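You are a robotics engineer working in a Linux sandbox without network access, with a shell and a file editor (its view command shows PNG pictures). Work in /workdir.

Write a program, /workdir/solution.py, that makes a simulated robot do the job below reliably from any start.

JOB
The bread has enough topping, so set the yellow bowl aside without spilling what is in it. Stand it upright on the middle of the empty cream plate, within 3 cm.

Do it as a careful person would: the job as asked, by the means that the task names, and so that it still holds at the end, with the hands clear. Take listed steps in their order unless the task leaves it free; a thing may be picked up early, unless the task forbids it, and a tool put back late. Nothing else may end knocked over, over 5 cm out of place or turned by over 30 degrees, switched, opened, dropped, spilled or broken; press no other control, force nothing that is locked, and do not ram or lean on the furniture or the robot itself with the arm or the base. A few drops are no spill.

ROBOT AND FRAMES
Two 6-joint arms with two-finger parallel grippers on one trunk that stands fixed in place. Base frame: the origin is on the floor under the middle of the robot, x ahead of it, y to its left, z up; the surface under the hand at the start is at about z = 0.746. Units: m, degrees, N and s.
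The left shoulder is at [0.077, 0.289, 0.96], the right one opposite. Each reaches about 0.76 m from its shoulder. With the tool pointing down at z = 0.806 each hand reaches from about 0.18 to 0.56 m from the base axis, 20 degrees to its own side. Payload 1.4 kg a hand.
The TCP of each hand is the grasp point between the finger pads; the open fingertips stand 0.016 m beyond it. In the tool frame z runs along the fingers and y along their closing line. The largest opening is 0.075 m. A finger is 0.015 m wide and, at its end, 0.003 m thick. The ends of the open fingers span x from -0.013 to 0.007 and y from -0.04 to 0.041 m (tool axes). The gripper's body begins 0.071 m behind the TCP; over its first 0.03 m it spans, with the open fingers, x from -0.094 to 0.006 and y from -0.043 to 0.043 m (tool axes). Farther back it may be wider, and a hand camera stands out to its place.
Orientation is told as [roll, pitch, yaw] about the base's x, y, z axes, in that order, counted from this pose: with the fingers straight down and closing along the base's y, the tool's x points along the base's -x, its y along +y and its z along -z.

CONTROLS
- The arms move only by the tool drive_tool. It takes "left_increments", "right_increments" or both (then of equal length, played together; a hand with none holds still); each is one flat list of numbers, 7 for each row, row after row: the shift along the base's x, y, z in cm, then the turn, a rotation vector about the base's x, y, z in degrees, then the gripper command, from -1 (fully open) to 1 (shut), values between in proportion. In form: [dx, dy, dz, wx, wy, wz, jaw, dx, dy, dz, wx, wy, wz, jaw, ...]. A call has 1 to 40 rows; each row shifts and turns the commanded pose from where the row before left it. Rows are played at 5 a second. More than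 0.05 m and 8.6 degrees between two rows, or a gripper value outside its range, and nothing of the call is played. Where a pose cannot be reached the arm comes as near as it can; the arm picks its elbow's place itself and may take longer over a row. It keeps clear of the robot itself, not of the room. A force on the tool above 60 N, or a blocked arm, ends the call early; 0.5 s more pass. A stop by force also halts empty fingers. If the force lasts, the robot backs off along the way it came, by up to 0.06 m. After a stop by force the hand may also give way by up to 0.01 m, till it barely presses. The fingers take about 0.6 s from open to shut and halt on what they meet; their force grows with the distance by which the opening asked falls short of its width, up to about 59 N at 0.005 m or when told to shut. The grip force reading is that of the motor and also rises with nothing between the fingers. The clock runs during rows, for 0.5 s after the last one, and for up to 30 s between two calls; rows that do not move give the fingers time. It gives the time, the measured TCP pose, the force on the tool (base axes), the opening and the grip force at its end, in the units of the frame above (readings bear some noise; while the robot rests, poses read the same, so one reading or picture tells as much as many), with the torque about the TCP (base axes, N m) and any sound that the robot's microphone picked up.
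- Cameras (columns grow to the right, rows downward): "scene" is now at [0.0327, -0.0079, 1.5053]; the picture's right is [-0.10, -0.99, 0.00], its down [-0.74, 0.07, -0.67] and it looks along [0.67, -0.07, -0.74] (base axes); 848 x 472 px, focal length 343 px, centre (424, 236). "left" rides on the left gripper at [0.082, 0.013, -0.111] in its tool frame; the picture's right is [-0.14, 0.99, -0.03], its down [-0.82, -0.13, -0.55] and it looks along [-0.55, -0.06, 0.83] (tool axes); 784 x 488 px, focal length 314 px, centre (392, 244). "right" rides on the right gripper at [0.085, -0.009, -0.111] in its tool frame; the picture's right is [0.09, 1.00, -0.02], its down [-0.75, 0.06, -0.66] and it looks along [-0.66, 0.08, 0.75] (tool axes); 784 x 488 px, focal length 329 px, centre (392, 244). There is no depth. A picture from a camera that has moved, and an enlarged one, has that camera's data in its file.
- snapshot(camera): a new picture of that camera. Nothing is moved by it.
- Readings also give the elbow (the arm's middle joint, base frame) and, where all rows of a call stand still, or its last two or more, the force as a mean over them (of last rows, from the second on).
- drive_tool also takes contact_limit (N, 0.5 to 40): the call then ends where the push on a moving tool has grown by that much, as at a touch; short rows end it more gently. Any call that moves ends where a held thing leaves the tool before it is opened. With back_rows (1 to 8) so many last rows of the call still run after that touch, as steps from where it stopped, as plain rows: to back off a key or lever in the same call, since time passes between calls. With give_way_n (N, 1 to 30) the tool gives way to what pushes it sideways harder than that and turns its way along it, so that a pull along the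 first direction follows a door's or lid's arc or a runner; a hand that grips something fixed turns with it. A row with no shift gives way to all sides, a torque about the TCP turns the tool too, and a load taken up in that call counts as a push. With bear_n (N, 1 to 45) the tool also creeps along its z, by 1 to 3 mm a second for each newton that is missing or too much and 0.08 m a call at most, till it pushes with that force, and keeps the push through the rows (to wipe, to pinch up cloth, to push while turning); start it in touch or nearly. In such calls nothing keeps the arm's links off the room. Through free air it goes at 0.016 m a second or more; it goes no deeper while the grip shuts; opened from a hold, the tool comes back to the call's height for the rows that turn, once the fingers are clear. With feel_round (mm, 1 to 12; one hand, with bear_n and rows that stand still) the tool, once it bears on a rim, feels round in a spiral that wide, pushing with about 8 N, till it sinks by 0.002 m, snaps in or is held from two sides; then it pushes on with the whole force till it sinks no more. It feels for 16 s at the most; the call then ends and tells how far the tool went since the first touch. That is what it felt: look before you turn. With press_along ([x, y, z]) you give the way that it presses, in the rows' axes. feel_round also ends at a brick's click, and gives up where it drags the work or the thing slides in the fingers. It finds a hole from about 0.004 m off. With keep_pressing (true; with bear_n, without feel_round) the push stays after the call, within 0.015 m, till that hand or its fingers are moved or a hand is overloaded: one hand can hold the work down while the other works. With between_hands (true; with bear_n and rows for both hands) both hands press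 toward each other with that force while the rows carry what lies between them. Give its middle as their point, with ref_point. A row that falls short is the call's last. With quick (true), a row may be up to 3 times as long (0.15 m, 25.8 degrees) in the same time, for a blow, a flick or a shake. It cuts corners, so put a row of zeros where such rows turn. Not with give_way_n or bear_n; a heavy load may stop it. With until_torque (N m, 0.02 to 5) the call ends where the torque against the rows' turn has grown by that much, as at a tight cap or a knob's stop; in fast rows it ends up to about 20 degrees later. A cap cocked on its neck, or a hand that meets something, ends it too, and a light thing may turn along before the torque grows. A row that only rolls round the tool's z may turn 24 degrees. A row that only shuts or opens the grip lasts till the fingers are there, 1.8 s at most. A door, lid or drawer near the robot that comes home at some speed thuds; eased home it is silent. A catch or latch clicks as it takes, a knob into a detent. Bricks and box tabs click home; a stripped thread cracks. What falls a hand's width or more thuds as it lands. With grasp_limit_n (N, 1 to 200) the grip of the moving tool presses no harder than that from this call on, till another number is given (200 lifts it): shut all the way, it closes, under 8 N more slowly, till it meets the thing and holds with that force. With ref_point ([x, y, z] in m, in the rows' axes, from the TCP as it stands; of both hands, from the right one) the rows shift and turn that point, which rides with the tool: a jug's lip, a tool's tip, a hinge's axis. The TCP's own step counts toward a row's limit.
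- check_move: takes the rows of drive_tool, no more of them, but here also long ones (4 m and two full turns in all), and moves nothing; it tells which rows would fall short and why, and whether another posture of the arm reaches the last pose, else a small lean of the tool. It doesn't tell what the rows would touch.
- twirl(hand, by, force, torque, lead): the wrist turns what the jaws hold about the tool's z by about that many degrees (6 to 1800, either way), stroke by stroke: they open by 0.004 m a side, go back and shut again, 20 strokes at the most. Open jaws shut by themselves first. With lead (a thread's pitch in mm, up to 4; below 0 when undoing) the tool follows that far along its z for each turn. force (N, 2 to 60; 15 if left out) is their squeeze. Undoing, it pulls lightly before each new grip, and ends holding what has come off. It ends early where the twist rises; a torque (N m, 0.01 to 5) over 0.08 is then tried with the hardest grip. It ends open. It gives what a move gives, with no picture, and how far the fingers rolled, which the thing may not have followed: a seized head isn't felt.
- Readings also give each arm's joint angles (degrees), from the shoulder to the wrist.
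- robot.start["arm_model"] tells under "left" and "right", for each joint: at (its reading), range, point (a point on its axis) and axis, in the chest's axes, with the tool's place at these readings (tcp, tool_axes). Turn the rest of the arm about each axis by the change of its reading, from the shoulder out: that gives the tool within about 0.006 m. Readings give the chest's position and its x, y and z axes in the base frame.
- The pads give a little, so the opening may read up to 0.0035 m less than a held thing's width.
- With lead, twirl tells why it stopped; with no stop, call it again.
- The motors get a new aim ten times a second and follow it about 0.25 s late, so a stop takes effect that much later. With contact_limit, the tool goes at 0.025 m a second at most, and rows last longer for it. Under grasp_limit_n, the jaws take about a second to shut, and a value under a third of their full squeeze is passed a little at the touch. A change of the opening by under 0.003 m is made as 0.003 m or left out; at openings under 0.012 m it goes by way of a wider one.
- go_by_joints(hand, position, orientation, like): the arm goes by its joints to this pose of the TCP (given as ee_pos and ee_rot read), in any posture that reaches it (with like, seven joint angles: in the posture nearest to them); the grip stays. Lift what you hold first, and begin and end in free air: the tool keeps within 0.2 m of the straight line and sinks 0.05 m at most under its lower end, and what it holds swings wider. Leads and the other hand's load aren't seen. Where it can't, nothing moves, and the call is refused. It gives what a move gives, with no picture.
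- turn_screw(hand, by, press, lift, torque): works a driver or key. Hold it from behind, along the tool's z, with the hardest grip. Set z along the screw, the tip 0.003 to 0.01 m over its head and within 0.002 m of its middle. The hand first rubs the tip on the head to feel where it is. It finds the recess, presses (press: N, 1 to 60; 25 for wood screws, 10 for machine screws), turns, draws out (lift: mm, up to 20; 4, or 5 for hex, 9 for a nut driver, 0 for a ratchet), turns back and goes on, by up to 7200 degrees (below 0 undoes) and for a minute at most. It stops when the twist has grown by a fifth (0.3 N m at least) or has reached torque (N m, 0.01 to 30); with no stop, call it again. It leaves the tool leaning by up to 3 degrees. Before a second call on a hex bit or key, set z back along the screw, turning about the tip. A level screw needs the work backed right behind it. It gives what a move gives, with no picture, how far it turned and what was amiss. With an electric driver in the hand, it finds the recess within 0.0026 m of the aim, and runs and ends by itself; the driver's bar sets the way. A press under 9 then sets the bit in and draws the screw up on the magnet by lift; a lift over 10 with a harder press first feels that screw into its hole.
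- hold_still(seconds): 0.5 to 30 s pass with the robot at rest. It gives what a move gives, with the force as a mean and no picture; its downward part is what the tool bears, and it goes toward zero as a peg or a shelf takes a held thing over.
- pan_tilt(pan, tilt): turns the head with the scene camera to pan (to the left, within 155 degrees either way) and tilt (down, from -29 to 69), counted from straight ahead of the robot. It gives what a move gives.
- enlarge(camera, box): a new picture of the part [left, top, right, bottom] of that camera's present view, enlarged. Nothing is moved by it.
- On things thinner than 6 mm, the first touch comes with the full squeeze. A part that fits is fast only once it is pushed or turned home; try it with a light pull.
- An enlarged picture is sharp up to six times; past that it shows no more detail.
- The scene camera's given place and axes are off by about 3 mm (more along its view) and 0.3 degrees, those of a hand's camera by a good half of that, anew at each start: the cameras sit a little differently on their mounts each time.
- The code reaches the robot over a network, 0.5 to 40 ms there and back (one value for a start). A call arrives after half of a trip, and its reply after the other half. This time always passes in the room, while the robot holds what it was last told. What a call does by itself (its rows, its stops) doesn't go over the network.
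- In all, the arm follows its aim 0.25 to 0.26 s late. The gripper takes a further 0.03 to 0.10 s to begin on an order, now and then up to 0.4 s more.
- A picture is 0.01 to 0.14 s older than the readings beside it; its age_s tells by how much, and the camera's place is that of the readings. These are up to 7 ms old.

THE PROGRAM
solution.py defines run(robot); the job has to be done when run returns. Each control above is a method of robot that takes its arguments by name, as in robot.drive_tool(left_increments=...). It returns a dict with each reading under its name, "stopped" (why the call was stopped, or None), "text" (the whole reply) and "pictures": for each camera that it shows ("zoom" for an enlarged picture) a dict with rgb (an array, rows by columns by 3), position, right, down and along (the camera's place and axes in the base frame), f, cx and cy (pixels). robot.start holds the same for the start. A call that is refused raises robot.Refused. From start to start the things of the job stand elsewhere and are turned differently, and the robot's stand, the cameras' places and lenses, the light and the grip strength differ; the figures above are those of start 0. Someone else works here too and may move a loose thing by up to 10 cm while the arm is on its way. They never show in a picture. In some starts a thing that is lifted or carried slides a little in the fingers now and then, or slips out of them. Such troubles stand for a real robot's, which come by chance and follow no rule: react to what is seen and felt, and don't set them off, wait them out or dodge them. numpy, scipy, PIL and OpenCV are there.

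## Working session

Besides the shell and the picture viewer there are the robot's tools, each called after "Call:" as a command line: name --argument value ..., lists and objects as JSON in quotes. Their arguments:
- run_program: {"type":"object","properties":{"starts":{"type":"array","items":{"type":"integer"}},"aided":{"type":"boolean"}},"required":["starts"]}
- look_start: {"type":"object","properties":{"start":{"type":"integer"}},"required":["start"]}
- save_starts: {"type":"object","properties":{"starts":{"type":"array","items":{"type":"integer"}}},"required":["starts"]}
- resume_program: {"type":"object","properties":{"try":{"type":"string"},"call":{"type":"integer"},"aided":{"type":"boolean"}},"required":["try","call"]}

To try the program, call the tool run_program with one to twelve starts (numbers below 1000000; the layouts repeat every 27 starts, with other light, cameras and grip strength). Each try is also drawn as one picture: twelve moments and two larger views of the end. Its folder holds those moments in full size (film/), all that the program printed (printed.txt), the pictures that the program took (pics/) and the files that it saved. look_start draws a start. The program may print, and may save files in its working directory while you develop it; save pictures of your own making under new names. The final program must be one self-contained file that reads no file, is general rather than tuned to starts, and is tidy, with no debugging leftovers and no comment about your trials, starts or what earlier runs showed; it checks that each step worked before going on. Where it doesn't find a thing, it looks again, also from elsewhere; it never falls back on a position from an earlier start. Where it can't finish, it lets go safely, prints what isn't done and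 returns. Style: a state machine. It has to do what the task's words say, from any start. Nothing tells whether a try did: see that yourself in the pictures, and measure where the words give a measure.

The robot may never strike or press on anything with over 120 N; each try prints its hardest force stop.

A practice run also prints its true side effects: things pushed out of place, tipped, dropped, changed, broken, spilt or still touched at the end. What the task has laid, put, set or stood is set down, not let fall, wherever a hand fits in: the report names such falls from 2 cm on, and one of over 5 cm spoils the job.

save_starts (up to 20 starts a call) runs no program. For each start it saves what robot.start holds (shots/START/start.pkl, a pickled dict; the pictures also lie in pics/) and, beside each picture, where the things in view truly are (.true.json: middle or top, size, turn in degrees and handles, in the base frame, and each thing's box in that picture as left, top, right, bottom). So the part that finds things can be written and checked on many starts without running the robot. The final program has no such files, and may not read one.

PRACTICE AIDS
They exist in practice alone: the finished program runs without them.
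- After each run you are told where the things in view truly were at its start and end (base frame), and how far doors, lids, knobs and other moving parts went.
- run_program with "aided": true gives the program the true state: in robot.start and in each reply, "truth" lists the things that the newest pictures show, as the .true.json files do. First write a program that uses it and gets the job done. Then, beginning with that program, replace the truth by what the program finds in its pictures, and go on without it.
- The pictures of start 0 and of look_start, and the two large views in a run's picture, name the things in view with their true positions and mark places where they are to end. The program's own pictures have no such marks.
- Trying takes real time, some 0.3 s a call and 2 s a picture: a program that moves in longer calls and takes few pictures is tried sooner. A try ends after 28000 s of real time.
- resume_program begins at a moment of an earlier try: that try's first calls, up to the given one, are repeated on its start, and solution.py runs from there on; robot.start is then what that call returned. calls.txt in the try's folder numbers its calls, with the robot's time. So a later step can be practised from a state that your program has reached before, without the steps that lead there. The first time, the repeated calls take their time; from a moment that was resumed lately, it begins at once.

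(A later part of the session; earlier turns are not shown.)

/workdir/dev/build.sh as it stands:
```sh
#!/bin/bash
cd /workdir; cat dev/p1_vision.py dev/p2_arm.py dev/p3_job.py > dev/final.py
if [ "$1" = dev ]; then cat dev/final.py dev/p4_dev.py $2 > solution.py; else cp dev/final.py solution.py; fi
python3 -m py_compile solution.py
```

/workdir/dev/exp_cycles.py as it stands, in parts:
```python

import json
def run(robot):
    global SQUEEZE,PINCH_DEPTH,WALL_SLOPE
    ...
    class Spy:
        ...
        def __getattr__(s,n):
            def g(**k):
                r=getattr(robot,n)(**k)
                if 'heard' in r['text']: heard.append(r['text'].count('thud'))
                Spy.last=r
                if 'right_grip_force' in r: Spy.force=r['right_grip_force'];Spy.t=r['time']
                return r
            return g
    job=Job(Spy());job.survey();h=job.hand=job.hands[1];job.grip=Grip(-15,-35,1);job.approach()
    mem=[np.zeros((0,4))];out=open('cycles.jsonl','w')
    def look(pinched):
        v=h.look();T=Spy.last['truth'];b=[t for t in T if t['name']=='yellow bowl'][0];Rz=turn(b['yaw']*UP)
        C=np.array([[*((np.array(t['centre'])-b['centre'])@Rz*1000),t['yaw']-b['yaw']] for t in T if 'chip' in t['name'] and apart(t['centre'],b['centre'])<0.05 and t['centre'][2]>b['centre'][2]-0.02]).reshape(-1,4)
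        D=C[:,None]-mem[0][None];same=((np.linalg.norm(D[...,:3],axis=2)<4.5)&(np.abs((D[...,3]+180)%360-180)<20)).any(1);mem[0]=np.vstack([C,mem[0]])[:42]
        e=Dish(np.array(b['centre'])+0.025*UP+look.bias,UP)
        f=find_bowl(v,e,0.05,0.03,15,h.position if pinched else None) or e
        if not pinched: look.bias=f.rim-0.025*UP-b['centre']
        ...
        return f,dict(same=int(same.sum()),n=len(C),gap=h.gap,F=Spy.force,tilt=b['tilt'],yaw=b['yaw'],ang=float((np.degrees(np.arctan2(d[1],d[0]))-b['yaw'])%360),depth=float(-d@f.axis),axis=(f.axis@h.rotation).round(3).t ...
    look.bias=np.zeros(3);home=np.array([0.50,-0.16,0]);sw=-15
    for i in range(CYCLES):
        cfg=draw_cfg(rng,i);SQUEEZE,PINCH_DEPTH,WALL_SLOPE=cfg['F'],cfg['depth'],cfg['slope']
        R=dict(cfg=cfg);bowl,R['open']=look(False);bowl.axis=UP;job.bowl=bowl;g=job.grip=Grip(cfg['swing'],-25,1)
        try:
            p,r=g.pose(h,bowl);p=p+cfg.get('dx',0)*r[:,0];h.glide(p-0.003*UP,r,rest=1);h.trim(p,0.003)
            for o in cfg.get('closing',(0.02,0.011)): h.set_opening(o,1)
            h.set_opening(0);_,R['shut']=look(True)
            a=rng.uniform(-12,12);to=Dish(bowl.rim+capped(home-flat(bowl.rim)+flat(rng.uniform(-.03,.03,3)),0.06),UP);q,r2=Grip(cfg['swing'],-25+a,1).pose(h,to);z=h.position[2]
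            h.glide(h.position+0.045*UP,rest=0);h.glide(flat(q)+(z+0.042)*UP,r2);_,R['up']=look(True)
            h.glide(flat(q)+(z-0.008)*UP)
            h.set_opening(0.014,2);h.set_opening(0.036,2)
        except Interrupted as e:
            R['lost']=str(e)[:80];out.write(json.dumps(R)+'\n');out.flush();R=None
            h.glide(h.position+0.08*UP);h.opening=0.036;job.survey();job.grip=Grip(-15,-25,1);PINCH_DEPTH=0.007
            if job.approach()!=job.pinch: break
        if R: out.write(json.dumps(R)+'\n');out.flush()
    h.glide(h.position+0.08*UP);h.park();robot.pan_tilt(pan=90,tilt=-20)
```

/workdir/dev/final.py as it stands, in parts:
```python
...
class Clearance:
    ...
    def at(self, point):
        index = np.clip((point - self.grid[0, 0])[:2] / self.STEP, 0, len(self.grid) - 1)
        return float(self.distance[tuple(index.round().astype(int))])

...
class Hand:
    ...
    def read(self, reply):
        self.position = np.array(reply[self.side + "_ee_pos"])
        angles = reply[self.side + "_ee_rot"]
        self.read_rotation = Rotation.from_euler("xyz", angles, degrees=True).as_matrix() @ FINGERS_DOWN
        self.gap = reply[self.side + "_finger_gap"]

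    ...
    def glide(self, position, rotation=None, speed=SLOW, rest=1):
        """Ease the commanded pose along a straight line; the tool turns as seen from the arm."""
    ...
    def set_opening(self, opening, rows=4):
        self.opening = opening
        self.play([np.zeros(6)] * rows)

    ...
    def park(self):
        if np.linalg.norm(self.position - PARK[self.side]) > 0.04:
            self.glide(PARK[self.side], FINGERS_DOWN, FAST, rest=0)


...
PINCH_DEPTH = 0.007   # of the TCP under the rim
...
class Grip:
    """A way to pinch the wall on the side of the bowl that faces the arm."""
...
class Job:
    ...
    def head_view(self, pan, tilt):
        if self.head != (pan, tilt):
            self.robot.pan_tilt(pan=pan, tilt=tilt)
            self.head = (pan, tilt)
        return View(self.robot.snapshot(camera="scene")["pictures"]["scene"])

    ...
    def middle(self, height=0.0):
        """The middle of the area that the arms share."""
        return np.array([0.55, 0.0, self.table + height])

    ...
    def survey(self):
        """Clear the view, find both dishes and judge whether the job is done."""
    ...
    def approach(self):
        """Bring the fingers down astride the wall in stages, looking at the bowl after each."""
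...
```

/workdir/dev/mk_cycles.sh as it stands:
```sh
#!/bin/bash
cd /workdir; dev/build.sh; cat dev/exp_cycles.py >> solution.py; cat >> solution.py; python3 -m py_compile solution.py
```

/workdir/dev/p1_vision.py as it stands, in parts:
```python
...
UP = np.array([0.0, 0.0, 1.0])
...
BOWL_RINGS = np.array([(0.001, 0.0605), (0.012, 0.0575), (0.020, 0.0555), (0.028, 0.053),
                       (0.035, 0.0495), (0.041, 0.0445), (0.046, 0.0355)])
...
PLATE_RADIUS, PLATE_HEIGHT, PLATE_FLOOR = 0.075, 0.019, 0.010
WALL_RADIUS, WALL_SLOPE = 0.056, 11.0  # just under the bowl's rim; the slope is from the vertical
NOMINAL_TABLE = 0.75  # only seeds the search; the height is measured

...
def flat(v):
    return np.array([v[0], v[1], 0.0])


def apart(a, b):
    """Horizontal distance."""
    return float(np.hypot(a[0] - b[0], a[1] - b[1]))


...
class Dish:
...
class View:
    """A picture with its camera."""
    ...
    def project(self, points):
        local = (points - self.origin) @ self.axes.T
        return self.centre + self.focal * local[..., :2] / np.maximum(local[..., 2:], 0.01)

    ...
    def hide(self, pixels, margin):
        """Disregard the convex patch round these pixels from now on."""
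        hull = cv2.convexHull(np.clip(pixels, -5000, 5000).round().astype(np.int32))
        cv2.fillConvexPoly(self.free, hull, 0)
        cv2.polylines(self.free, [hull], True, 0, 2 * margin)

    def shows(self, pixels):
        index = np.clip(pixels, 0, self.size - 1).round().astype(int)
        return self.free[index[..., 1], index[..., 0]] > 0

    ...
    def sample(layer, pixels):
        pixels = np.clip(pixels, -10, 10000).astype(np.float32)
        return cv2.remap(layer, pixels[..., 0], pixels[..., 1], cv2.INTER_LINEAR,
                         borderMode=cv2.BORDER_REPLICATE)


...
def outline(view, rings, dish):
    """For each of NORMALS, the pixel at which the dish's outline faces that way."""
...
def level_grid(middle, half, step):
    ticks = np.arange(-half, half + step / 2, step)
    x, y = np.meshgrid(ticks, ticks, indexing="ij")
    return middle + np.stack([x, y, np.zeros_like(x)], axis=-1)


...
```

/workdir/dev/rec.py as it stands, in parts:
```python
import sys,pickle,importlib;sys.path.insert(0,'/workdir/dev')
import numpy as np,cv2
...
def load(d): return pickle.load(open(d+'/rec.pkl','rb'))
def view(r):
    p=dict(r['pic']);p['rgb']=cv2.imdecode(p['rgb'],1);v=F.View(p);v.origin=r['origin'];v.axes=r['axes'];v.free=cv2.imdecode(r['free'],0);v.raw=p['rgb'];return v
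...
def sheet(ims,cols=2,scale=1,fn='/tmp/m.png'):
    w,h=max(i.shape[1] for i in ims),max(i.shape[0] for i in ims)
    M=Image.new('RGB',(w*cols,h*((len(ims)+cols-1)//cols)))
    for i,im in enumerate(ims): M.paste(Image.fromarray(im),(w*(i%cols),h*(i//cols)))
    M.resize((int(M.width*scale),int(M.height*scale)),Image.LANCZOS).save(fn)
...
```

```bash
cd /workdir && cat > dev/cyc.py <<'E'
import sys,glob,json,numpy as np
A=[]
for pat in sys.argv[1:]:
    for f in sorted(glob.glob(f'/workdir/runs/{pat}/cycles.jsonl')):
        for i,l in enumerate(open(f)): r=json.loads(l);r['id']=f.split('/')[3]+f':{i}';A.append(r)
def fr(x): return x['same']/max(x['n'],1)
def desc(x): return f"{x['same']}/{x['n']} g{x['gap']*1000:.1f} F{x['F']:.0f} d{x['depth']*1000:.0f} a{x['ang']:.0f} t{x['tilt']} y{x['axis'][1]:.2f} h{x['heard']}"
def evp(r): return 'shut' in r and (fr(r['shut'])<0.3 or r['shut']['heard']>0)
def evl(r): return 'lost' in r or fr(r['up'])<0.5 or r['up']['heard']>0
if __name__=='__main__':
    for r in A:
        c=r['cfg'];eo=(fr(r['open'])<0.3 and not r['id'].endswith(':0'))
        if evp(r) or evl(r) or eo: print(r['id'],'P'*evp(r)+'L'*evl(r)+'O'*eo,f"F{c['F']} sl{c['slope']:.0f} sw{c['swing']}",'|',desc(r['shut']) if 'shut' in r else '','|',desc(r['up']) if 'up' in r else r['lost'][:20])
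    def tab(name,key,bins):
        print(name,*[f"[{a},{b}) n{len(S)} P{sum(map(evp,S))} L{sum(map(evl,S))} keep{np.mean([fr(r['shut']) for r in S]):.2f} |" for a,b in zip(bins,bins[1:]) for S in [[r for r in A if 'shut' in r and a<=key(r)<b]] if S])
    tab('F',lambda r:r['cfg']['F'],[0,8,15,25,40,300]);tab('swing',lambda r:r['cfg']['swing'],[-40,-20,-10,-3,5,30]);tab('slope',lambda r:r['cfg']['slope'],[0,6,9,12,15,20]);tab('depth',lambda r:r['shut']['depth']*1000,[-10,0,4,7,10,13,16,30])
E
python3 dev/cyc.py '021*'
```

```text
021_start3:0 P F10 sl18 sw-15 | 0/14 g3.5 F23 d3 a322 t8 y-0.15 h0 | 14/14 g3.5 F22 d3 a323 t7 y-0.15 h0
021_start3:2 P F20 sl14 sw-15 | 2/14 g3.5 F18 d4 a328 t5 y-0.14 h0 | 14/14 g3.5 F19 d5 a327 t4 y-0.15 h0
021_start3:3 P F20 sl16 sw-25 | 4/14 g3.9 F20 d3 a321 t5 y-0.15 h0 | 14/14 g3.9 F20 d4 a322 t6 y-0.16 h0
021_start3:7 P F10 sl17 sw-15 | 0/14 g4.3 F14 d9 a338 t6 y-0.18 h0 | 14/14 g4.3 F14 d10 a339 t6 y-0.19 h0
021_start3:13 P F10 sl17 sw10 | 1/14 g3.9 F15 d4 a334 t8 y-0.17 h0 | 14/14 g3.9 F15 d4 a333 t7 y-0.17 h0
021_start3:43 P F10 sl18 sw-15 | 4/14 g3.5 F19 d2 a297 t9 y-0.13 h0 | 14/14 g3.5 F19 d2 a297 t9 y-0.14 h0
021_start3:45 P F10 sl17 sw0 | 1/13 g3.9 F13 d3 a306 t9 y-0.16 h0 | 13/14 g3.9 F13 d3 a306 t8 y-0.16 h0
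021_start30:0 L F50 sl16 sw-15 | 5/14 g3.7 F59 d6 a324 t5 y-0.17 h0 | 0/14 g3.5 F59 d5 a324 t6 y-0.16 h1
021_start30:1 P F20 sl17 sw-15 | 2/14 g4.2 F20 d6 a323 t7 y-0.17 h0 | 14/14 g4.0 F18 d5 a321 t6 y-0.17 h0
021_start30:3 L F50 sl8 sw-25 | 9/9 g3.5 F59 d7 a319 t1 y-0.14 h0 | 0/8 g3.3 F59 d7 a319 t2 y-0.16 h2
021_start30:6 L F20 sl10 sw-15 | 7/10 g4.0 F19 d11 a315 t0 y-0.16 h0 | 1/10 g3.1 F19 d6 a314 t3 y-0.18 h0
021_start30:11 P F20 sl18 sw0 | 0/10 g4.6 F20 d11 a299 t6 y-0.20 h0 | 10/10 g4.4 F19 d11 a299 t7 y-0.22 h0
021_start30:15 L F10 sl12 sw0 | 10/10 g3.5 F15 d4 a275 t2 y-0.17 h0 | stopped in row 3 (ri
021_start30:16 O F20 sl8 sw0 | 8/9 g4.8 F22 d7 a267 t0 y-0.16 h0 | 9/9 g4.8 F22 d7 a267 t2 y-0.17 h0
021_start30:18 L F20 sl17 sw-15 | 3/9 g4.2 F22 d6 a246 t7 y-0.17 h0 | 1/5 g4.0 F19 d5 a246 t6 y-0.17 h2
021_start30:20 P F10 sl13 sw-15 | 1/6 g4.2 F12 d1 a227 t4 y-0.15 h0 | 6/6 g4.2 F12 d2 a228 t4 y-0.16 h0
021_start30:32 L F20 sl14 sw10 | 6/6 g5.7 F19 d12 a251 t5 y-0.24 h0 | 0/6 g5.5 F20 d10 a251 t5 y-0.21 h0
021_start30:35 L F10 sl14 sw0 | 3/6 g5.3 F13 d12 a235 t4 y-0.17 h0 | stopped in row 5 (ri
021_start30:36 O F20 sl7 sw-15 | 4/6 g3.1 F18 d3 a276 t1 y-0.15 h0 | 6/6 g3.1 F19 d5 a276 t4 y-0.17 h0
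021_start30:37 L F20 sl10 sw-15 | 5/5 g4.2 F26 d14 a276 t0 y-0.18 h0 | 0/6 g4.0 F19 d13 a276 t2 y-0.19 h0
021_start30:47 L F20 sl14 sw0 | 2/6 g4.0 F20 d1 a264 t5 y-0.16 h0 | 0/6 g3.3 F17 d-6 a264 t3 y-0.18 h0
021_start30:49 P F10 sl18 sw10 | 0/5 g4.2 F14 d5 a257 t10 y-0.17 h0 | 4/6 g4.2 F14 d5 a257 t9 y-0.17 h0
021_start57:11 L F10 sl7 sw0 | 12/14 g6.2 F44 d12 a304 t2 y-0.18 h0 | 0/14 g5.9 F12 d12 a304 t10 y-0.25 h0
021_start57:14 P F10 sl15 sw10 | 3/14 g5.3 F14 d3 a275 t8 y-0.15 h0 | 14/14 g5.3 F14 d4 a275 t7 y-0.15 h0
021_start57:28 P F20 sl15 sw0 | 1/14 g5.5 F18 d6 a209 t4 y-0.22 h0 | 14/14 g5.5 F18 d7 a209 t3 y-0.23 h0
021_start57:35 L F20 sl6 sw0 | 14/14 g8.1 F22 d17 a163 t4 y-0.19 h0 | 1/14 g7.5 F18 d17 a163 t8 y-0.26 h0
021_start57:37 P F50 sl17 sw-15 | 1/14 g3.7 F59 d3 a165 t7 y-0.17 h0 | 14/14 g3.7 F59 d5 a165 t6 y-0.19 h0
021_start84:3 P F20 sl16 sw-25 | 1/12 g4.0 F19 d4 a304 t5 y-0.15 h0 | 12/12 g4.0 F20 d5 a305 t5 y-0.16 h0
021_start84:7 L F20 sl7 sw-15 | 12/14 g5.3 F22 d15 a280 t3 y-0.17 h0 | 1/14 g4.7 F19 d15 a280 t5 y-0.22 h0
021_start84:15 L F50 sl12 sw0 | 14/14 g5.9 F48 d16 a284 t3 y-0.24 h0 | 1/14 g5.9 F46 d16 a284 t4 y-0.27 h0
021_start84:16 P F10 sl18 sw0 | 4/14 g4.0 F13 d5 a279 t7 y-0.19 h0 | 14/14 g4.3 F14 d6 a279 t7 y-0.20 h0
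021_start84:18 L F20 sl14 sw-15 | 11/14 g4.3 F19 d11 a260 t1 y-0.19 h0 | 0/14 g4.3 F17 d11 a261 t2 y-0.20 h0
021_start84:20 P F10 sl16 sw-15 | 0/14 g3.4 F20 d1 a239 t7 y-0.15 h0 | 14/14 g3.4 F21 d1 a240 t7 y-0.15 h0
021_start84:35 L F20 sl10 sw0 | 13/14 g5.9 F19 d13 a220 t1 y-0.16 h0 | 1/14 g5.6 F17 d11 a219 t4 y-0.22 h0
021_start84:39 PL F10 sl17 sw-25 | 4/14 g4.3 F13 d11 a234 t5 y-0.18 h0 | stopped in row 6 (ri
021_start84:40 O F20 sl15 sw-25 | 6/8 g5.3 F25 d15 a228 t1 y-0.23 h0 | 3/3 g5.0 F23 d16 a228 t4 y-0.22 h0
021_start84:46 L F10 sl15 sw0 | 10/14 g5.9 F23 d15 a221 t7 y-0.18 h0 | 6/14 g5.6 F13 d15 a220 t5 y-0.24 h0
021_start84:48 L F20 sl6 sw10 | 14/14 g5.0 F20 d4 a212 t0 y-0.14 h0 | stopped in row 4 (ri
021_start84:49 LO F50 sl7 sw10 | 9/14 g4.0 F59 d3 a219 t2 y-0.16 h0 | 0/14 g3.7 F59 d2 a218 t4 y-0.17 h0
F [8,15) n67 P11 L5 keep0.75 | [15,25) n78 P6 L10 keep0.77 | [40,300) n55 P1 L4 keep0.87 |
swing [-40,-20) n36 P3 L2 keep0.81 | [-20,-10) n72 P8 L6 keep0.75 | [-3,5) n60 P4 L8 keep0.80 | [5,30) n32 P3 L3 keep0.83 |
slope [6,9) n63 P0 L6 keep0.92 | [9,12) n41 P0 L5 keep0.89 | [12,15) n48 P4 L5 keep0.77 | [15,20) n48 P14 L3 keep0.55 |
depth [-10,0) n1 P0 L0 keep1.00 | [0,4) n28 P8 L4 keep0.63 | [4,7) n53 P7 L2 keep0.75 | [7,10) n41 P1 L1 keep0.84 | [10,13) n34 P2 L7 keep0.81 | [13,16) n35 P0 L4 keep0.87 | [16,30) n8 P0 L1 keep0.86 |
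```

```bash
cd /workdir && python3 - <<'E'
s=open('dev/p1_vision.py').read()
s+='''

def find_chips(view, middle, within, step=0.0015):
    """Small dark spots on a pale ground on the level of `middle`, the nearest to it first."""
    grid = level_grid(middle, within, step)
    pixels = view.project(grid)
    light = view.sample(view.rgb, pixels).mean(axis=2)
    showing = view.shows(pixels)
    light[~showing] = view.white
    window = cv2.getStructuringElement(cv2.MORPH_ELLIPSE, (19, 19))
    ground = cv2.morphologyEx(light, cv2.MORPH_CLOSE, window)
    _, _, stats, centres = cv2.connectedComponentsWithStats(
        ((light < 0.45 * np.minimum(ground, 0.8 * view.white)) | (ground < 0.3 * view.white)).astype(np.uint8))
    sizes = stats[:, cv2.CC_STAT_AREA] * (step / CHIP_WIDTH) ** 2
    spots = [grid[0, 0] + step * flat(centre[::-1]) for centre in centres[(0.25 < sizes) & (sizes < 5)]]
    return sorted(spots, key=lambda spot: apart(spot, middle))
'''
s=s.replace("NOMINAL_TABLE =","CHIP_WIDTH, CHIP_HEIGHT = 0.012, 0.008\nNOMINAL_TABLE =").replace("0.056, 11.0","0.056, 9.0")
open('dev/p1_vision.py','w').write(s)
s=open('dev/exp_cycles.py').read()
s=s.replace("job.grip=Grip(-15,-35,1);job.approach()","job.grip=Grip(-15,-35,1);c0=job.clearance;job.approach()")
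s=s.replace("h.set_opening(0);_,R['shut']=look(True)","h.set_opening(0);R['shut']=dict(R['open'],gap=h.gap,F=Spy.force,depth=float(bowl.rim[2]-h.position[2]))")
a=s.index("        except Interrupted");b=s.index("    h.glide(h.position+0.08*UP);h.park()")
s=s[:a]+'''        except Interrupted as e:
            R['lost']=str(e)[:80]
        if 'lost' in R or R['up']['heard'] or R['up']['same']<0.5*R['up']['n']:
            h.glide(h.position+0.08*UP);h.opening=0.036;job.survey();v=job.head_view(0,54);v.hide(outline(v,BOWL_RINGS,job.bowl),1)
            R['chips']=[c.round(3).tolist() for c in find_chips(v,job.middle(0.004),0.5) if c0.at(c)>0.012];R['bowl']=job.bowl.rim.round(3).tolist()
            out.write(json.dumps(R)+'\\n');out.flush()
            job.grip=Grip(-15,-25,1);PINCH_DEPTH=0.007
            if len(R['chips'])>8 or job.approach()!=job.pinch: break
        else: out.write(json.dumps(R)+'\\n');out.flush()
'''+s[b:]
s=s.replace("import json\n","import json,os\nprint=lambda *a:None\n").replace("+SEED)","+int.from_bytes(os.urandom(3),'big'))")
open('dev/exp_cycles.py','w').write(s)
s=open('dev/cyc.py').read()
s=s.replace("r['lost'][:20])","r['lost'][:20],'OUT',len(r['chips']) if 'chips' in r else '')").replace("if evp(r) or evl(r) or eo:","if evl(r):")
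open('dev/cyc.py','w').write(s)
E
dev/mk_cycles.sh <<'E'
CYCLES=60
def draw_cfg(rng,i): return dict(F=int(rng.choice([7,12,20])),depth=float(rng.choice([0.005,0.012])) if i>2 else 0.005,slope=9,swing=-15)
E
```

```text
(no output)
```

Call:
run_program --starts '[30,84,30,84,111,138]' --aided true

```text
start 30: the program ran to its end; ended at 1032 s after 816 calls; force stops 0; side effects: chip bowl was pushed out of place; chip bowl was pushed out of place; chip bowl was pushed out of place; chip bowl was pushed out of place; chip bowl was pushed out of place; chip bowl was pushed out of place; picture: runs/022_start30/film.png
truly, at the start (base frame, m): yellow bowl middle [0.564, -0.134, 0.777], turned -151.0 degrees; plate middle [0.622, 0.206, 0.761], turned -67.0 degrees; chocolate chip middle [0.56, -0.105, 0.762], turned -111.0 degrees; chocolate chip middle [0.569, -0.112, 0.762], turned -86.0 degrees; chocolate chip middle [0.589, -0.116, 0.762], turned -94.0 degrees
truly, at the end (base frame, m): yellow bowl middle [0.516, -0.183, 0.777], turned -12.0 degrees; plate middle [0.622, 0.206, 0.761], turned -67.0 degrees; chocolate chip middle [0.633, -0.454, 0.756], turned 178.0 degrees

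start 84: the program ran to its end; ended at 1176 s after 902 calls; force stops 0; side effects: chip bowl was pushed out of place; chip bowl was pushed out of place; chip bowl was pushed out of place; picture: runs/022_start84/film.png
truly, at the start (base frame, m): yellow bowl middle [0.564, -0.134, 0.777], turned -151.0 degrees; plate middle [0.622, 0.206, 0.761], turned -67.0 degrees
truly, at the end (base frame, m): yellow bowl middle [0.474, -0.144, 0.777], turned -50.0 degrees; plate middle [0.622, 0.206, 0.761], turned -67.0 degrees

start 111: the program ran to its end; ended at 1197 s after 931 calls; force stops 0; side effects: chip bowl was pushed out of place; chip bowl was pushed out of place; chip bowl was pushed out of place; chip bowl was pushed out of place; chip bowl was pushed out of place; chip bowl was pushed out of place; picture: runs/022_start111/film.png
truly, at the start (base frame, m): yellow bowl middle [0.564, -0.134, 0.777], turned -151.0 degrees; plate middle [0.622, 0.206, 0.761], turned -67.0 degrees; chocolate chip middle [0.569, -0.112, 0.762], turned -86.0 degrees
truly, at the end (base frame, m): yellow bowl middle [0.533, -0.15, 0.777], turned -169.0 degrees; plate middle [0.622, 0.206, 0.761], turned -67.0 degrees; chocolate chip middle [0.512, -0.25, 0.756], turned -70.0 degrees; chocolate chip middle [0.54, -0.235, 0.756], turned -68.0 degrees

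start 138: the program ran to its end; ended at 1031 s after 804 calls; force stops 0; side effects: chip bowl was pushed out of place; chip bowl was pushed out of place; chip bowl was pushed out of place; chip bowl was pushed out of place; chip bowl was pushed out of place; chip bowl was pushed out of place; picture: runs/022_start138/film.png
truly, at the start (base frame, m): yellow bowl middle [0.564, -0.134, 0.777], turned -151.0 degrees; plate middle [0.622, 0.206, 0.761], turned -67.0 degrees; chocolate chip middle [0.56, -0.105, 0.762], turned -111.0 degrees
truly, at the end (base frame, m): yellow bowl middle [0.499, -0.142, 0.777], turned -76.0 degrees; plate middle [0.622, 0.206, 0.761], turned -67.0 degrees; chocolate chip middle [0.547, -0.261, 0.756], turned 56.0 degrees
```

```bash
cd /workdir && wc -l runs/022*/cycles.jsonl; python3 dev/cyc.py '022*' | sed 's/sl9 sw-15 //; s/ y-0...//g'
```

```text
    60 runs/022_start111/cycles.jsonl
    60 runs/022_start138/cycles.jsonl
    60 runs/022_start30/cycles.jsonl
    60 runs/022_start84/cycles.jsonl
   240 total
022_start111:0 PL F12 | 0/14 g3.8 F23 d3 a315 t0 h0 | 0/9 g3.2 F14 d-4 a323 t1 h2 OUT 0
022_start111:6 L F20 | 7/9 g4.8 F18 d12 a288 t0 h0 | 0/9 g4.7 F17 d10 a277 t1 h0 OUT 0
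022_start111:8 L F12 | 9/9 g3.8 F13 d6 a276 t0 h0 | 0/9 g3.7 F14 d6 a278 t1 h0 OUT 0
022_start111:9 L F12 | 9/9 g4.1 F14 d7 a262 t0 h0 | stopped in row 6 (ri OUT 0
022_start111:18 L F12 | 8/8 g4.6 F15 d5 a235 t0 h0 | stopped in row 6 (ri OUT 0
022_start111:24 L F7 | 4/7 g3.5 F9 d5 a205 t0 h0 | stopped in row 7 (ri OUT 0
022_start111:29 L F12 | 8/8 g4.3 F16 d11 a153 t0 h0 | stopped in row 7 (ri OUT 0
022_start111:30 PLO F20 | 0/9 g3.7 F24 d6 a141 t0 h0 | 1/7 g3.5 F23 d8 a142 t3 h0 OUT 0
022_start111:31 L F12 | 7/7 g5.2 F14 d11 a136 t0 h0 | 3/7 g5.2 F14 d11 a133 t2 h0 OUT 0
022_start111:33 L F12 | 7/7 g4.3 F14 d11 a125 t0 h0 | stopped in row 7 (ri OUT 0
022_start111:42 L F12 | 7/7 g5.9 F14 d13 a74 t0 h0 | 0/7 g5.5 F14 d14 a72 t5 h0 OUT 0
022_start111:43 L F7 | 7/7 g5.3 F7 d12 a65 t0 h0 | stopped in row 7 (ri OUT 1
022_start111:46 L F7 | 6/6 g4.3 F9 d6 a79 t0 h0 | stopped in row 3 (ri OUT 0
022_start111:48 L F12 | 7/7 g3.6 F14 d5 a63 t0 h0 | stopped in row 6 (ri OUT 0
022_start111:49 PLO F12 | 0/7 g4.7 F15 d8 a50 t0 h0 | 2/6 g4.7 F14 d12 a46 t4 h0 OUT 1
022_start111:51 L F12 | 6/6 g4.0 F12 d5 a43 t0 h0 | 1/6 g4.0 F12 d7 a42 t4 h0 OUT 0
022_start111:52 L F12 | 6/7 g5.0 F14 d10 a29 t0 h0 | stopped in row 7 (ri OUT 0
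022_start111:53 PLO F7 | 0/7 g5.2 F6 d7 a30 t0 h0 | 0/7 g4.9 F8 d8 a31 t2 h0 OUT 1
022_start111:55 L F20 | 7/7 g3.8 F22 d5 a24 t0 h0 | 0/6 g3.4 F20 d6 a16 t2 h0 OUT 0
022_start111:59 L F20 | 6/6 g3.8 F19 d4 a0 t0 h0 | 0/5 g2.5 F16 d-1 a340 t4 h0 OUT 0
022_start138:0 PL F12 | 0/14 g3.9 F15 d1 a314 t0 h0 | stopped in row 5 (ri OUT 0
022_start138:1 PLO F20 | 0/14 g3.0 F20 d4 a319 t0 h0 | 0/14 g2.7 F17 d-2 a317 t2 h0 OUT 0
022_start138:3 L F20 | 14/14 g4.5 F20 d7 a307 t0 h0 | 0/14 g4.2 F19 d4 a305 t4 h0 OUT 0
022_start138:4 L F20 | 11/14 g4.5 F20 d8 a290 t0 h0 | 0/13 g3.3 F19 d3 a292 t4 h3 OUT 0
022_start138:24 L F7 | 13/13 g4.8 F9 d11 a274 t0 h0 | 0/13 g4.5 F9 d8 a273 t3 h0 OUT 0
022_start138:28 L F7 | 13/13 g5.4 F10 d12 a275 t0 h0 | stopped in row 6 (ri OUT 1
022_start138:35 L F20 | 13/13 g5.7 F18 d15 a297 t0 h0 | 0/13 g5.4 F16 d15 a290 t5 h0 OUT 0
022_start138:52 L F20 | 13/13 g4.8 F20 d14 a255 t0 h0 | 3/13 g4.5 F18 d12 a256 t1 h0 OUT 0
022_start30:8 L F12 | 14/14 g3.3 F14 d5 a314 t0 h0 | 0/14 g3.1 F13 d4 a316 t3 h0 OUT 0
022_start30:9 L F12 | 13/14 g3.5 F19 d6 a311 t0 h0 | 0/5 g3.3 F14 d3 a312 t1 h4 OUT 3
022_start30:11 L F20 | 5/5 g4.4 F19 d12 a310 t0 h0 | 0/6 g4.2 F17 d11 a319 t4 h0 OUT 2
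022_start30:17 L F20 | 6/6 g3.5 F20 d4 a316 t0 h0 | stopped in row 6 (ri OUT 4
022_start30:33 L F12 | 5/5 g4.4 F15 d13 a296 t0 h0 | stopped in row 7 (ri OUT 3
022_start30:34 PLO F12 | 0/6 g4.4 F13 d12 a300 t0 h0 | stopped in row 7 (ri OUT 4
022_start30:38 L F20 | 5/5 g4.2 F20 d6 a283 t0 h0 | 0/5 g3.5 F19 d1 a282 t3 h1 OUT 4
022_start30:49 L F7 | 4/4 g5.3 F9 d13 a216 t0 h0 | 1/4 g5.1 F8 d11 a210 t2 h0 OUT 2
022_start84:1 L F7 | 14/14 g4.3 F7 d6 a324 t0 h0 | 0/14 g4.3 F7 d6 a321 t2 h0 OUT 0
022_start84:6 L F7 | 14/14 g5.0 F9 d6 a315 t0 h0 | stopped in row 6 (ri OUT 0
022_start84:10 L F7 | 14/14 g3.7 F10 d3 a302 t0 h0 | stopped in row 6 (ri OUT 0
022_start84:15 L F12 | 14/14 g4.3 F14 d6 a290 t0 h0 | 0/14 g2.8 F13 d-12 a301 t3 h0 OUT 0
022_start84:17 L F20 | 14/14 g3.1 F18 d1 a308 t0 h0 | 1/14 g3.1 F16 d2 a314 t3 h0 OUT 0
022_start84:25 L F12 | 14/14 g4.0 F14 d3 a317 t0 h0 | stopped in row 6 (ri OUT 0
022_start84:27 L F20 | 13/14 g4.3 F19 d10 a319 t0 h0 | 0/14 g4.3 F16 d9 a314 t4 h0 OUT 0
022_start84:29 L F20 | 14/14 g5.3 F18 d13 a312 t0 h0 | 1/14 g5.3 F16 d12 a310 t4 h0 OUT 0
022_start84:30 L F20 | 13/14 g4.7 F19 d8 a302 t0 h0 | 4/14 g4.3 F17 d8 a304 t3 h0 OUT 0
022_start84:31 L F7 | 13/14 g4.3 F10 d3 a289 t0 h0 | stopped in row 6 (ri OUT 0
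022_start84:36 L F7 | 14/14 g3.4 F10 d4 a268 t0 h0 | 0/14 g3.1 F9 d4 a256 t2 h0 OUT 0
022_start84:41 L F7 | 14/14 g6.2 F11 d13 a252 t0 h0 | 2/14 g5.6 F9 d17 a247 t7 h0 OUT 0
022_start84:44 L F12 | 13/14 g4.7 F15 d5 a235 t0 h0 | stopped in row 6 (ri OUT 0
022_start84:47 L F20 | 14/14 g3.7 F19 d2 a233 t0 h0 | 0/14 g3.7 F16 d4 a233 t2 h0 OUT 0
022_start84:57 L F20 | 14/14 g4.7 F19 d12 a211 t0 h0 | 0/14 g4.7 F18 d11 a215 t2 h0 OUT 0
F [0,8) n72 P4 L13 keep0.93 | [8,15) n81 P11 L20 keep0.86 | [15,25) n87 P9 L18 keep0.87 |
swing [-20,-10) n240 P24 L51 keep0.88 |
slope [9,12) n240 P24 L51 keep0.88 |
depth [0,4) n32 P6 L10 keep0.80 | [4,7) n88 P9 L19 keep0.88 | [7,10) n22 P4 L5 keep0.78 | [10,13) n81 P4 L11 keep0.94 | [13,16) n17 P1 L6 keep0.94 |
```

```bash
cd /workdir && ls runs/022_start111/pics | grep png | head -24 | paste -sd' '; ls runs/022_start30/pics | grep png | wc -l;  ls runs/022_start30/pics | grep png | sed -n 20,50p | paste -sd' '
```

```text
000_left.png 000_right.png 000_scene.png 005_scene.png 006_zoom.png 007_zoom.png 009_right.png 013_right.png 016_right.png 021_right.png 033_right.png 041_scene.png 042_zoom.png 043_zoom.png 044_scene.png 046_right.png 050_right.png 053_right.png 054_right.png 064_right.png 069_right.png 078_right.png 082_right.png 091_right.png
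182
090_right.png 100_right.png 105_right.png 113_right.png 118_right.png 128_right.png 133_right.png 141_right.png 148_scene.png 149_zoom.png 150_zoom.png 151_scene.png 153_right.png 156_right.png 160_right.png 161_right.png 169_right.png 176_scene.png 177_zoom.png 178_zoom.png 179_scene.png 181_right.png 184_right.png 188_right.png 189_right.png 197_right.png 202_right.png 211_right.png 218_scene.png 219_zoom.png 220_zoom.png
```

```bash
cd /workdir && cat > dev/mont.py <<'E'
import sys;sys.path.insert(0,'/workdir/dev')
from rec import *
import glob
ims=[]
for spec in sys.argv[1:]:
    d,ns=spec.split(':')
    for n in ns.split(','):
        f=sorted(glob.glob(f'/workdir/runs/{d}/pics/{int(n):03d}_*.png'))[-1];im=np.array(Image.open(f).convert('RGB'));cv2.putText(im,d+' '+n,(5,20),0,0.6,(255,0,255),2);ims.append(im)
sheet(ims,2,1 if len(ims)<=2 else 0.8)
E
python3 dev/mont.py 022_start111:21,33,44 022_start30:161,169,179
```

```text
(no output)
```

View /tmp/m.png

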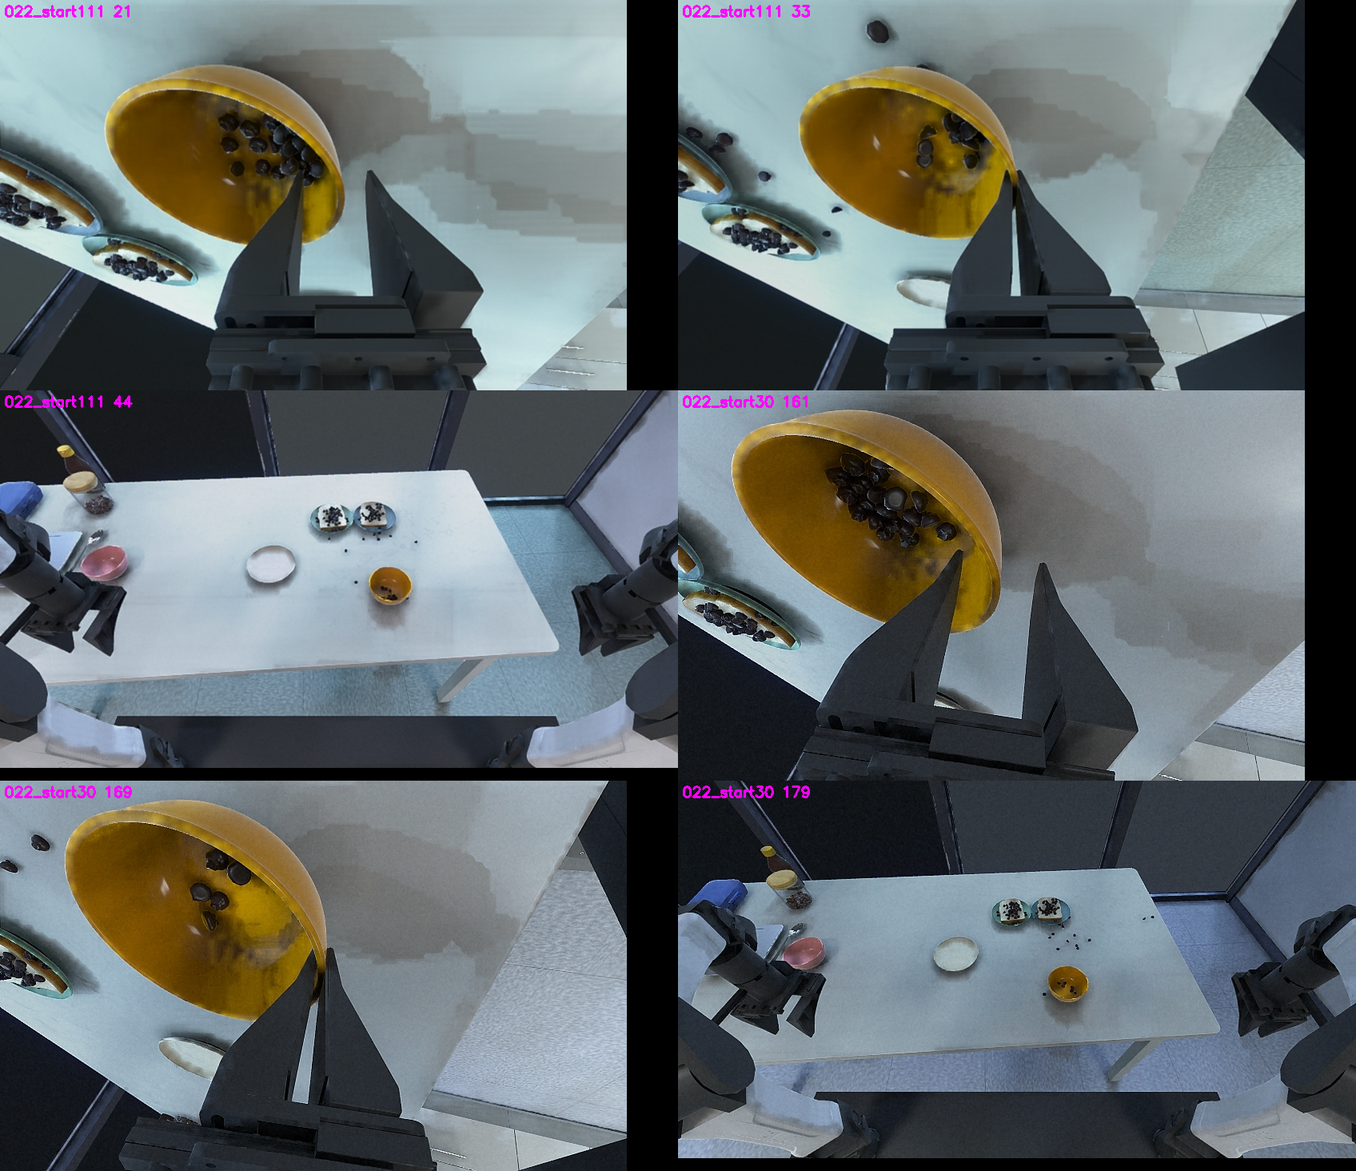

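```bash
cd /workdir && python3 - <<'E'
s=open('dev/p1_vision.py').read()
a=s.index('def find_chips')
s=s[:a]+'''def find_chips(view, middle, within, step=0.0015):
    """Small dark spots on a pale ground on the level of `middle`, the nearest to it first."""
    grid = level_grid(middle, within, step)
    pixels = view.project(grid)
    light = view.sample(view.rgb, pixels).mean(axis=2) * view.shows(pixels)
    ground = cv2.medianBlur(light.astype(np.uint8), 33)
    dark = (light < 0.62 * ground) | (ground < 0.3 * view.white)
    _, _, stats, centres = cv2.connectedComponentsWithStats(dark.astype(np.uint8))
    sizes = stats[:, cv2.CC_STAT_AREA] * (step / CHIP_WIDTH) ** 2
    spots = [grid[0, 0] + step * flat(centre[::-1]) for centre in centres[(0.15 < sizes) & (sizes < 5)]]
    return sorted(spots, key=lambda spot: apart(spot, middle))
'''
open('dev/p1_vision.py','w').write(s)
E
dev/build.sh dev; cat > dev/recount.py <<'E'
import sys,glob,json,os;sys.path.insert(0,'/workdir/dev')
from rec import *
def V(f):
    j=json.load(open(f[:-4]+'.json'));j['rgb']=np.array(Image.open(f).convert('RGB'));return F.View(j)
ims=[];E=[]
for pat in sys.argv[1:]:
  for d in sorted(glob.glob(f'/workdir/runs/{pat}')):
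    fs=sorted(glob.glob(d+'/pics/*.png'),key=lambda f:int(os.path.basename(f).split('_')[0]))[3:]
    sc=[f for f,p,n in zip(fs[1:],fs,fs[2:]+['right']) if 'scene' in f and 'zoom' in p and 'right' in n]
    mid=np.array([0.55,0,0.756]);v0=V(fs[0]);base=F.find_chips(v0,mid,0.6)
    ev=[(i,r) for i,l in enumerate(open(d+'/cycles.jsonl')) for r in [json.loads(l)] if 'chips' in r];assert len(ev)==len(sc),(len(ev),len(sc))
    known=list(base)
    for (i,r),f in zip(ev,sc):
        v=V(f);v.hide(F.outline(v,F.BOWL_RINGS,F.Dish(np.array(r['bowl']),F.UP)),1)
        C=[c for c in F.find_chips(v,mid,0.6) if 0.3<c[0]<1.05 and -0.62<c[1]<0.5];new=[c for c in C if min(F.apart(c,k) for k in known)>0.012 and v0.sample(v0.rgb,v0.project(c[None,None])).mean()>0.6*v0.white];known+=C
        near=sum(F.apart(c,r['bowl'])<0.1 for c in new)
        E.append((r['shut']['depth']*1000,f"{d[-8:]}:{i} F{r['shut']['F']:.0f} sw{r['cfg']['swing']} n{r['open']['n']}",f"->{r['up']['depth']*1000:.0f} n{r['up']['n']} h{r['up']['heard']}" if 'up' in r else 'LOST',len(new)-near,near))
for e in sorted(E): print(f'd{e[0]:.0f}',*e[1:3],f'   OUT {e[3]}+{e[4]}' if e[3]+e[4] else '')
E
python3 dev/recount.py '022*'
```

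```text
d1 start138:0 F15 sw-15 n14 LOST 
d1 _start84:17 F18 sw-15 n14 ->2 n14 h0 
d2 _start84:47 F19 sw-15 n14 ->4 n14 h0 
d3 _start84:31 F10 sw-15 n14 LOST 
d3 start111:0 F23 sw-15 n14 ->-4 n9 h2    OUT 7+0
d3 _start84:25 F14 sw-15 n14 LOST 
d3 _start84:10 F10 sw-15 n14 LOST 
d4 start111:59 F19 sw-15 n6 ->-1 n5 h0    OUT 1+0
d4 _start30:17 F20 sw-15 n6 LOST 
d4 _start84:36 F10 sw-15 n14 ->4 n14 h0 
d4 start138:1 F20 sw-15 n14 ->-2 n14 h0 
d5 start111:24 F9 sw-15 n7 LOST    OUT 0+1
d5 start111:18 F15 sw-15 n8 LOST 
d5 _start30:8 F14 sw-15 n14 ->4 n14 h0 
d5 start111:55 F22 sw-15 n7 ->6 n6 h0    OUT 1+0
d5 start111:51 F12 sw-15 n6 ->7 n6 h0 
d5 _start84:44 F15 sw-15 n14 LOST 
d5 start111:48 F14 sw-15 n7 LOST 
d6 start111:46 F9 sw-15 n6 LOST 
d6 _start30:38 F20 sw-15 n5 ->1 n5 h1    OUT 1+0
d6 start111:8 F13 sw-15 n9 ->6 n9 h0    OUT 0+1
d6 _start30:9 F19 sw-15 n14 ->3 n5 h4    OUT 9+1
d6 _start84:15 F14 sw-15 n14 ->-12 n14 h0 
d6 _start84:1 F7 sw-15 n14 ->6 n14 h0 
d6 _start84:6 F9 sw-15 n14 LOST 
d6 start111:30 F24 sw-15 n9 ->8 n7 h0    OUT 1+0
d7 start111:9 F14 sw-15 n9 LOST 
d7 start111:53 F6 sw-15 n7 ->8 n7 h0 
d7 start138:3 F20 sw-15 n14 ->4 n14 h0 
d8 start138:4 F20 sw-15 n14 ->3 n13 h3    OUT 5+0
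d8 _start84:30 F19 sw-15 n14 ->8 n14 h0 
d8 start111:49 F15 sw-15 n7 ->12 n6 h0 
d10 start111:52 F14 sw-15 n7 LOST 
d10 _start84:27 F19 sw-15 n14 ->9 n14 h0 
d11 start111:31 F14 sw-15 n7 ->11 n7 h0 
d11 start111:33 F14 sw-15 n7 LOST 
d11 start111:29 F16 sw-15 n8 LOST 
d11 start138:24 F9 sw-15 n13 ->8 n13 h0    OUT 1+0
d12 _start30:11 F19 sw-15 n5 ->11 n6 h0 
d12 _start84:57 F19 sw-15 n14 ->11 n14 h0 
d12 _start30:34 F13 sw-15 n6 LOST 
d12 start138:28 F10 sw-15 n13 LOST 
d12 start111:43 F7 sw-15 n7 LOST 
d12 start111:6 F18 sw-15 n9 ->10 n9 h0    OUT 1+0
d13 _start30:49 F9 sw-15 n4 ->11 n4 h0 
d13 _start84:41 F11 sw-15 n14 ->17 n14 h0 
d13 _start84:29 F18 sw-15 n14 ->12 n14 h0 
d13 _start30:33 F15 sw-15 n5 LOST 
d13 start111:42 F14 sw-15 n7 ->14 n7 h0 
d14 start138:52 F20 sw-15 n13 ->12 n13 h0 
d15 start138:35 F18 sw-15 n13 ->15 n13 h0 
```

```bash
cd /workdir && sed -i 's/,1)\.pose/,-1).pose/; s/-35,1)/-35,-1)/; s/-25,1)/-25,-1)/g' dev/exp_cycles.py && grep -c -- '-1)' dev/exp_cycles.py; dev/mk_cycles.sh <<'E'
CYCLES=80
def draw_cfg(rng,i):
    d=float(rng.choice([0.012,0.016]))
    return dict(F=int(rng.choice([18,28,50])),depth=d,slope=10 if d<0.014 else 12,swing=[-12,-22][i//5%2])
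E
```

```text
4
```

Call:
run_program --starts '[30,84,111,138]' --aided true

```text
start 30: the program ran to its end; ended at 1869 s after 1362 calls; force stops 0; side effects: chip bowl was pushed out of place; chip bowl was pushed out of place; chip bowl was pushed out of place; chip bowl was pushed out of place; chip bowl was pushed out of place; chip bowl was pushed out of place; picture: runs/023_start30/film.png
truly, at the start (base frame, m): yellow bowl middle [0.564, -0.134, 0.777], turned -151.0 degrees; plate middle [0.622, 0.206, 0.761], turned -67.0 degrees; chocolate chip middle [0.56, -0.105, 0.762], turned -111.0 degrees; chocolate chip middle [0.569, -0.112, 0.762], turned -86.0 degrees; chocolate chip middle [0.589, -0.116, 0.762], turned -94.0 degrees
truly, at the end (base frame, m): yellow bowl middle [0.519, -0.183, 0.777], turned -106.0 degrees; plate middle [0.622, 0.206, 0.761], turned -67.0 degrees; chocolate chip middle [0.496, -0.174, 0.761], turned 23.0 degrees

start 84: the program ran to its end; ended at 1808 s after 1294 calls; force stops 0; side effects: chip bowl was pushed out of place; picture: runs/023_start84/film.png
truly, at the start (base frame, m): yellow bowl middle [0.564, -0.134, 0.777], turned -151.0 degrees; plate middle [0.622, 0.206, 0.761], turned -67.0 degrees
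truly, at the end (base frame, m): yellow bowl middle [0.485, -0.176, 0.777], turned 148.0 degrees; plate middle [0.622, 0.206, 0.761], turned -67.0 degrees; chocolate chip middle [0.502, -0.189, 0.762], turned 71.0 degrees; chocolate chip middle [0.493, -0.179, 0.761], turned -2.0 degrees; chocolate chip middle [0.512, -0.191, 0.762], turned 167.0 degrees

start 111: the program ran to its end; ended at 1822 s after 1371 calls; force stops 0; side effects: chip bowl was pushed out of place; picture: runs/023_start111/film.png
truly, at the start (base frame, m): yellow bowl middle [0.564, -0.134, 0.777], turned -151.0 degrees; plate middle [0.622, 0.206, 0.761], turned -67.0 degrees; chocolate chip middle [0.569, -0.112, 0.762], turned -86.0 degrees
truly, at the end (base frame, m): yellow bowl middle [0.529, -0.191, 0.777], turned 166.0 degrees; plate middle [0.622, 0.206, 0.761], turned -67.0 degrees

start 138: the program ran to its end; ended at 1818 s after 1360 calls; force stops 0; side effects: chip bowl was pushed out of place; chip bowl was pushed out of place; chip bowl was pushed out of place; chip bowl was pushed out of place; picture: runs/023_start138/film.png
truly, at the start (base frame, m): yellow bowl middle [0.564, -0.134, 0.777], turned -151.0 degrees; plate middle [0.622, 0.206, 0.761], turned -67.0 degrees; chocolate chip middle [0.56, -0.105, 0.762], turned -111.0 degrees
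truly, at the end (base frame, m): yellow bowl middle [0.497, -0.145, 0.777], turned -115.0 degrees; plate middle [0.622, 0.206, 0.761], turned -67.0 degrees; chocolate chip middle [0.515, -0.242, 0.756], turned -36.0 degrees; chocolate chip middle [0.554, -0.228, 0.756], turned -57.0 degrees
```

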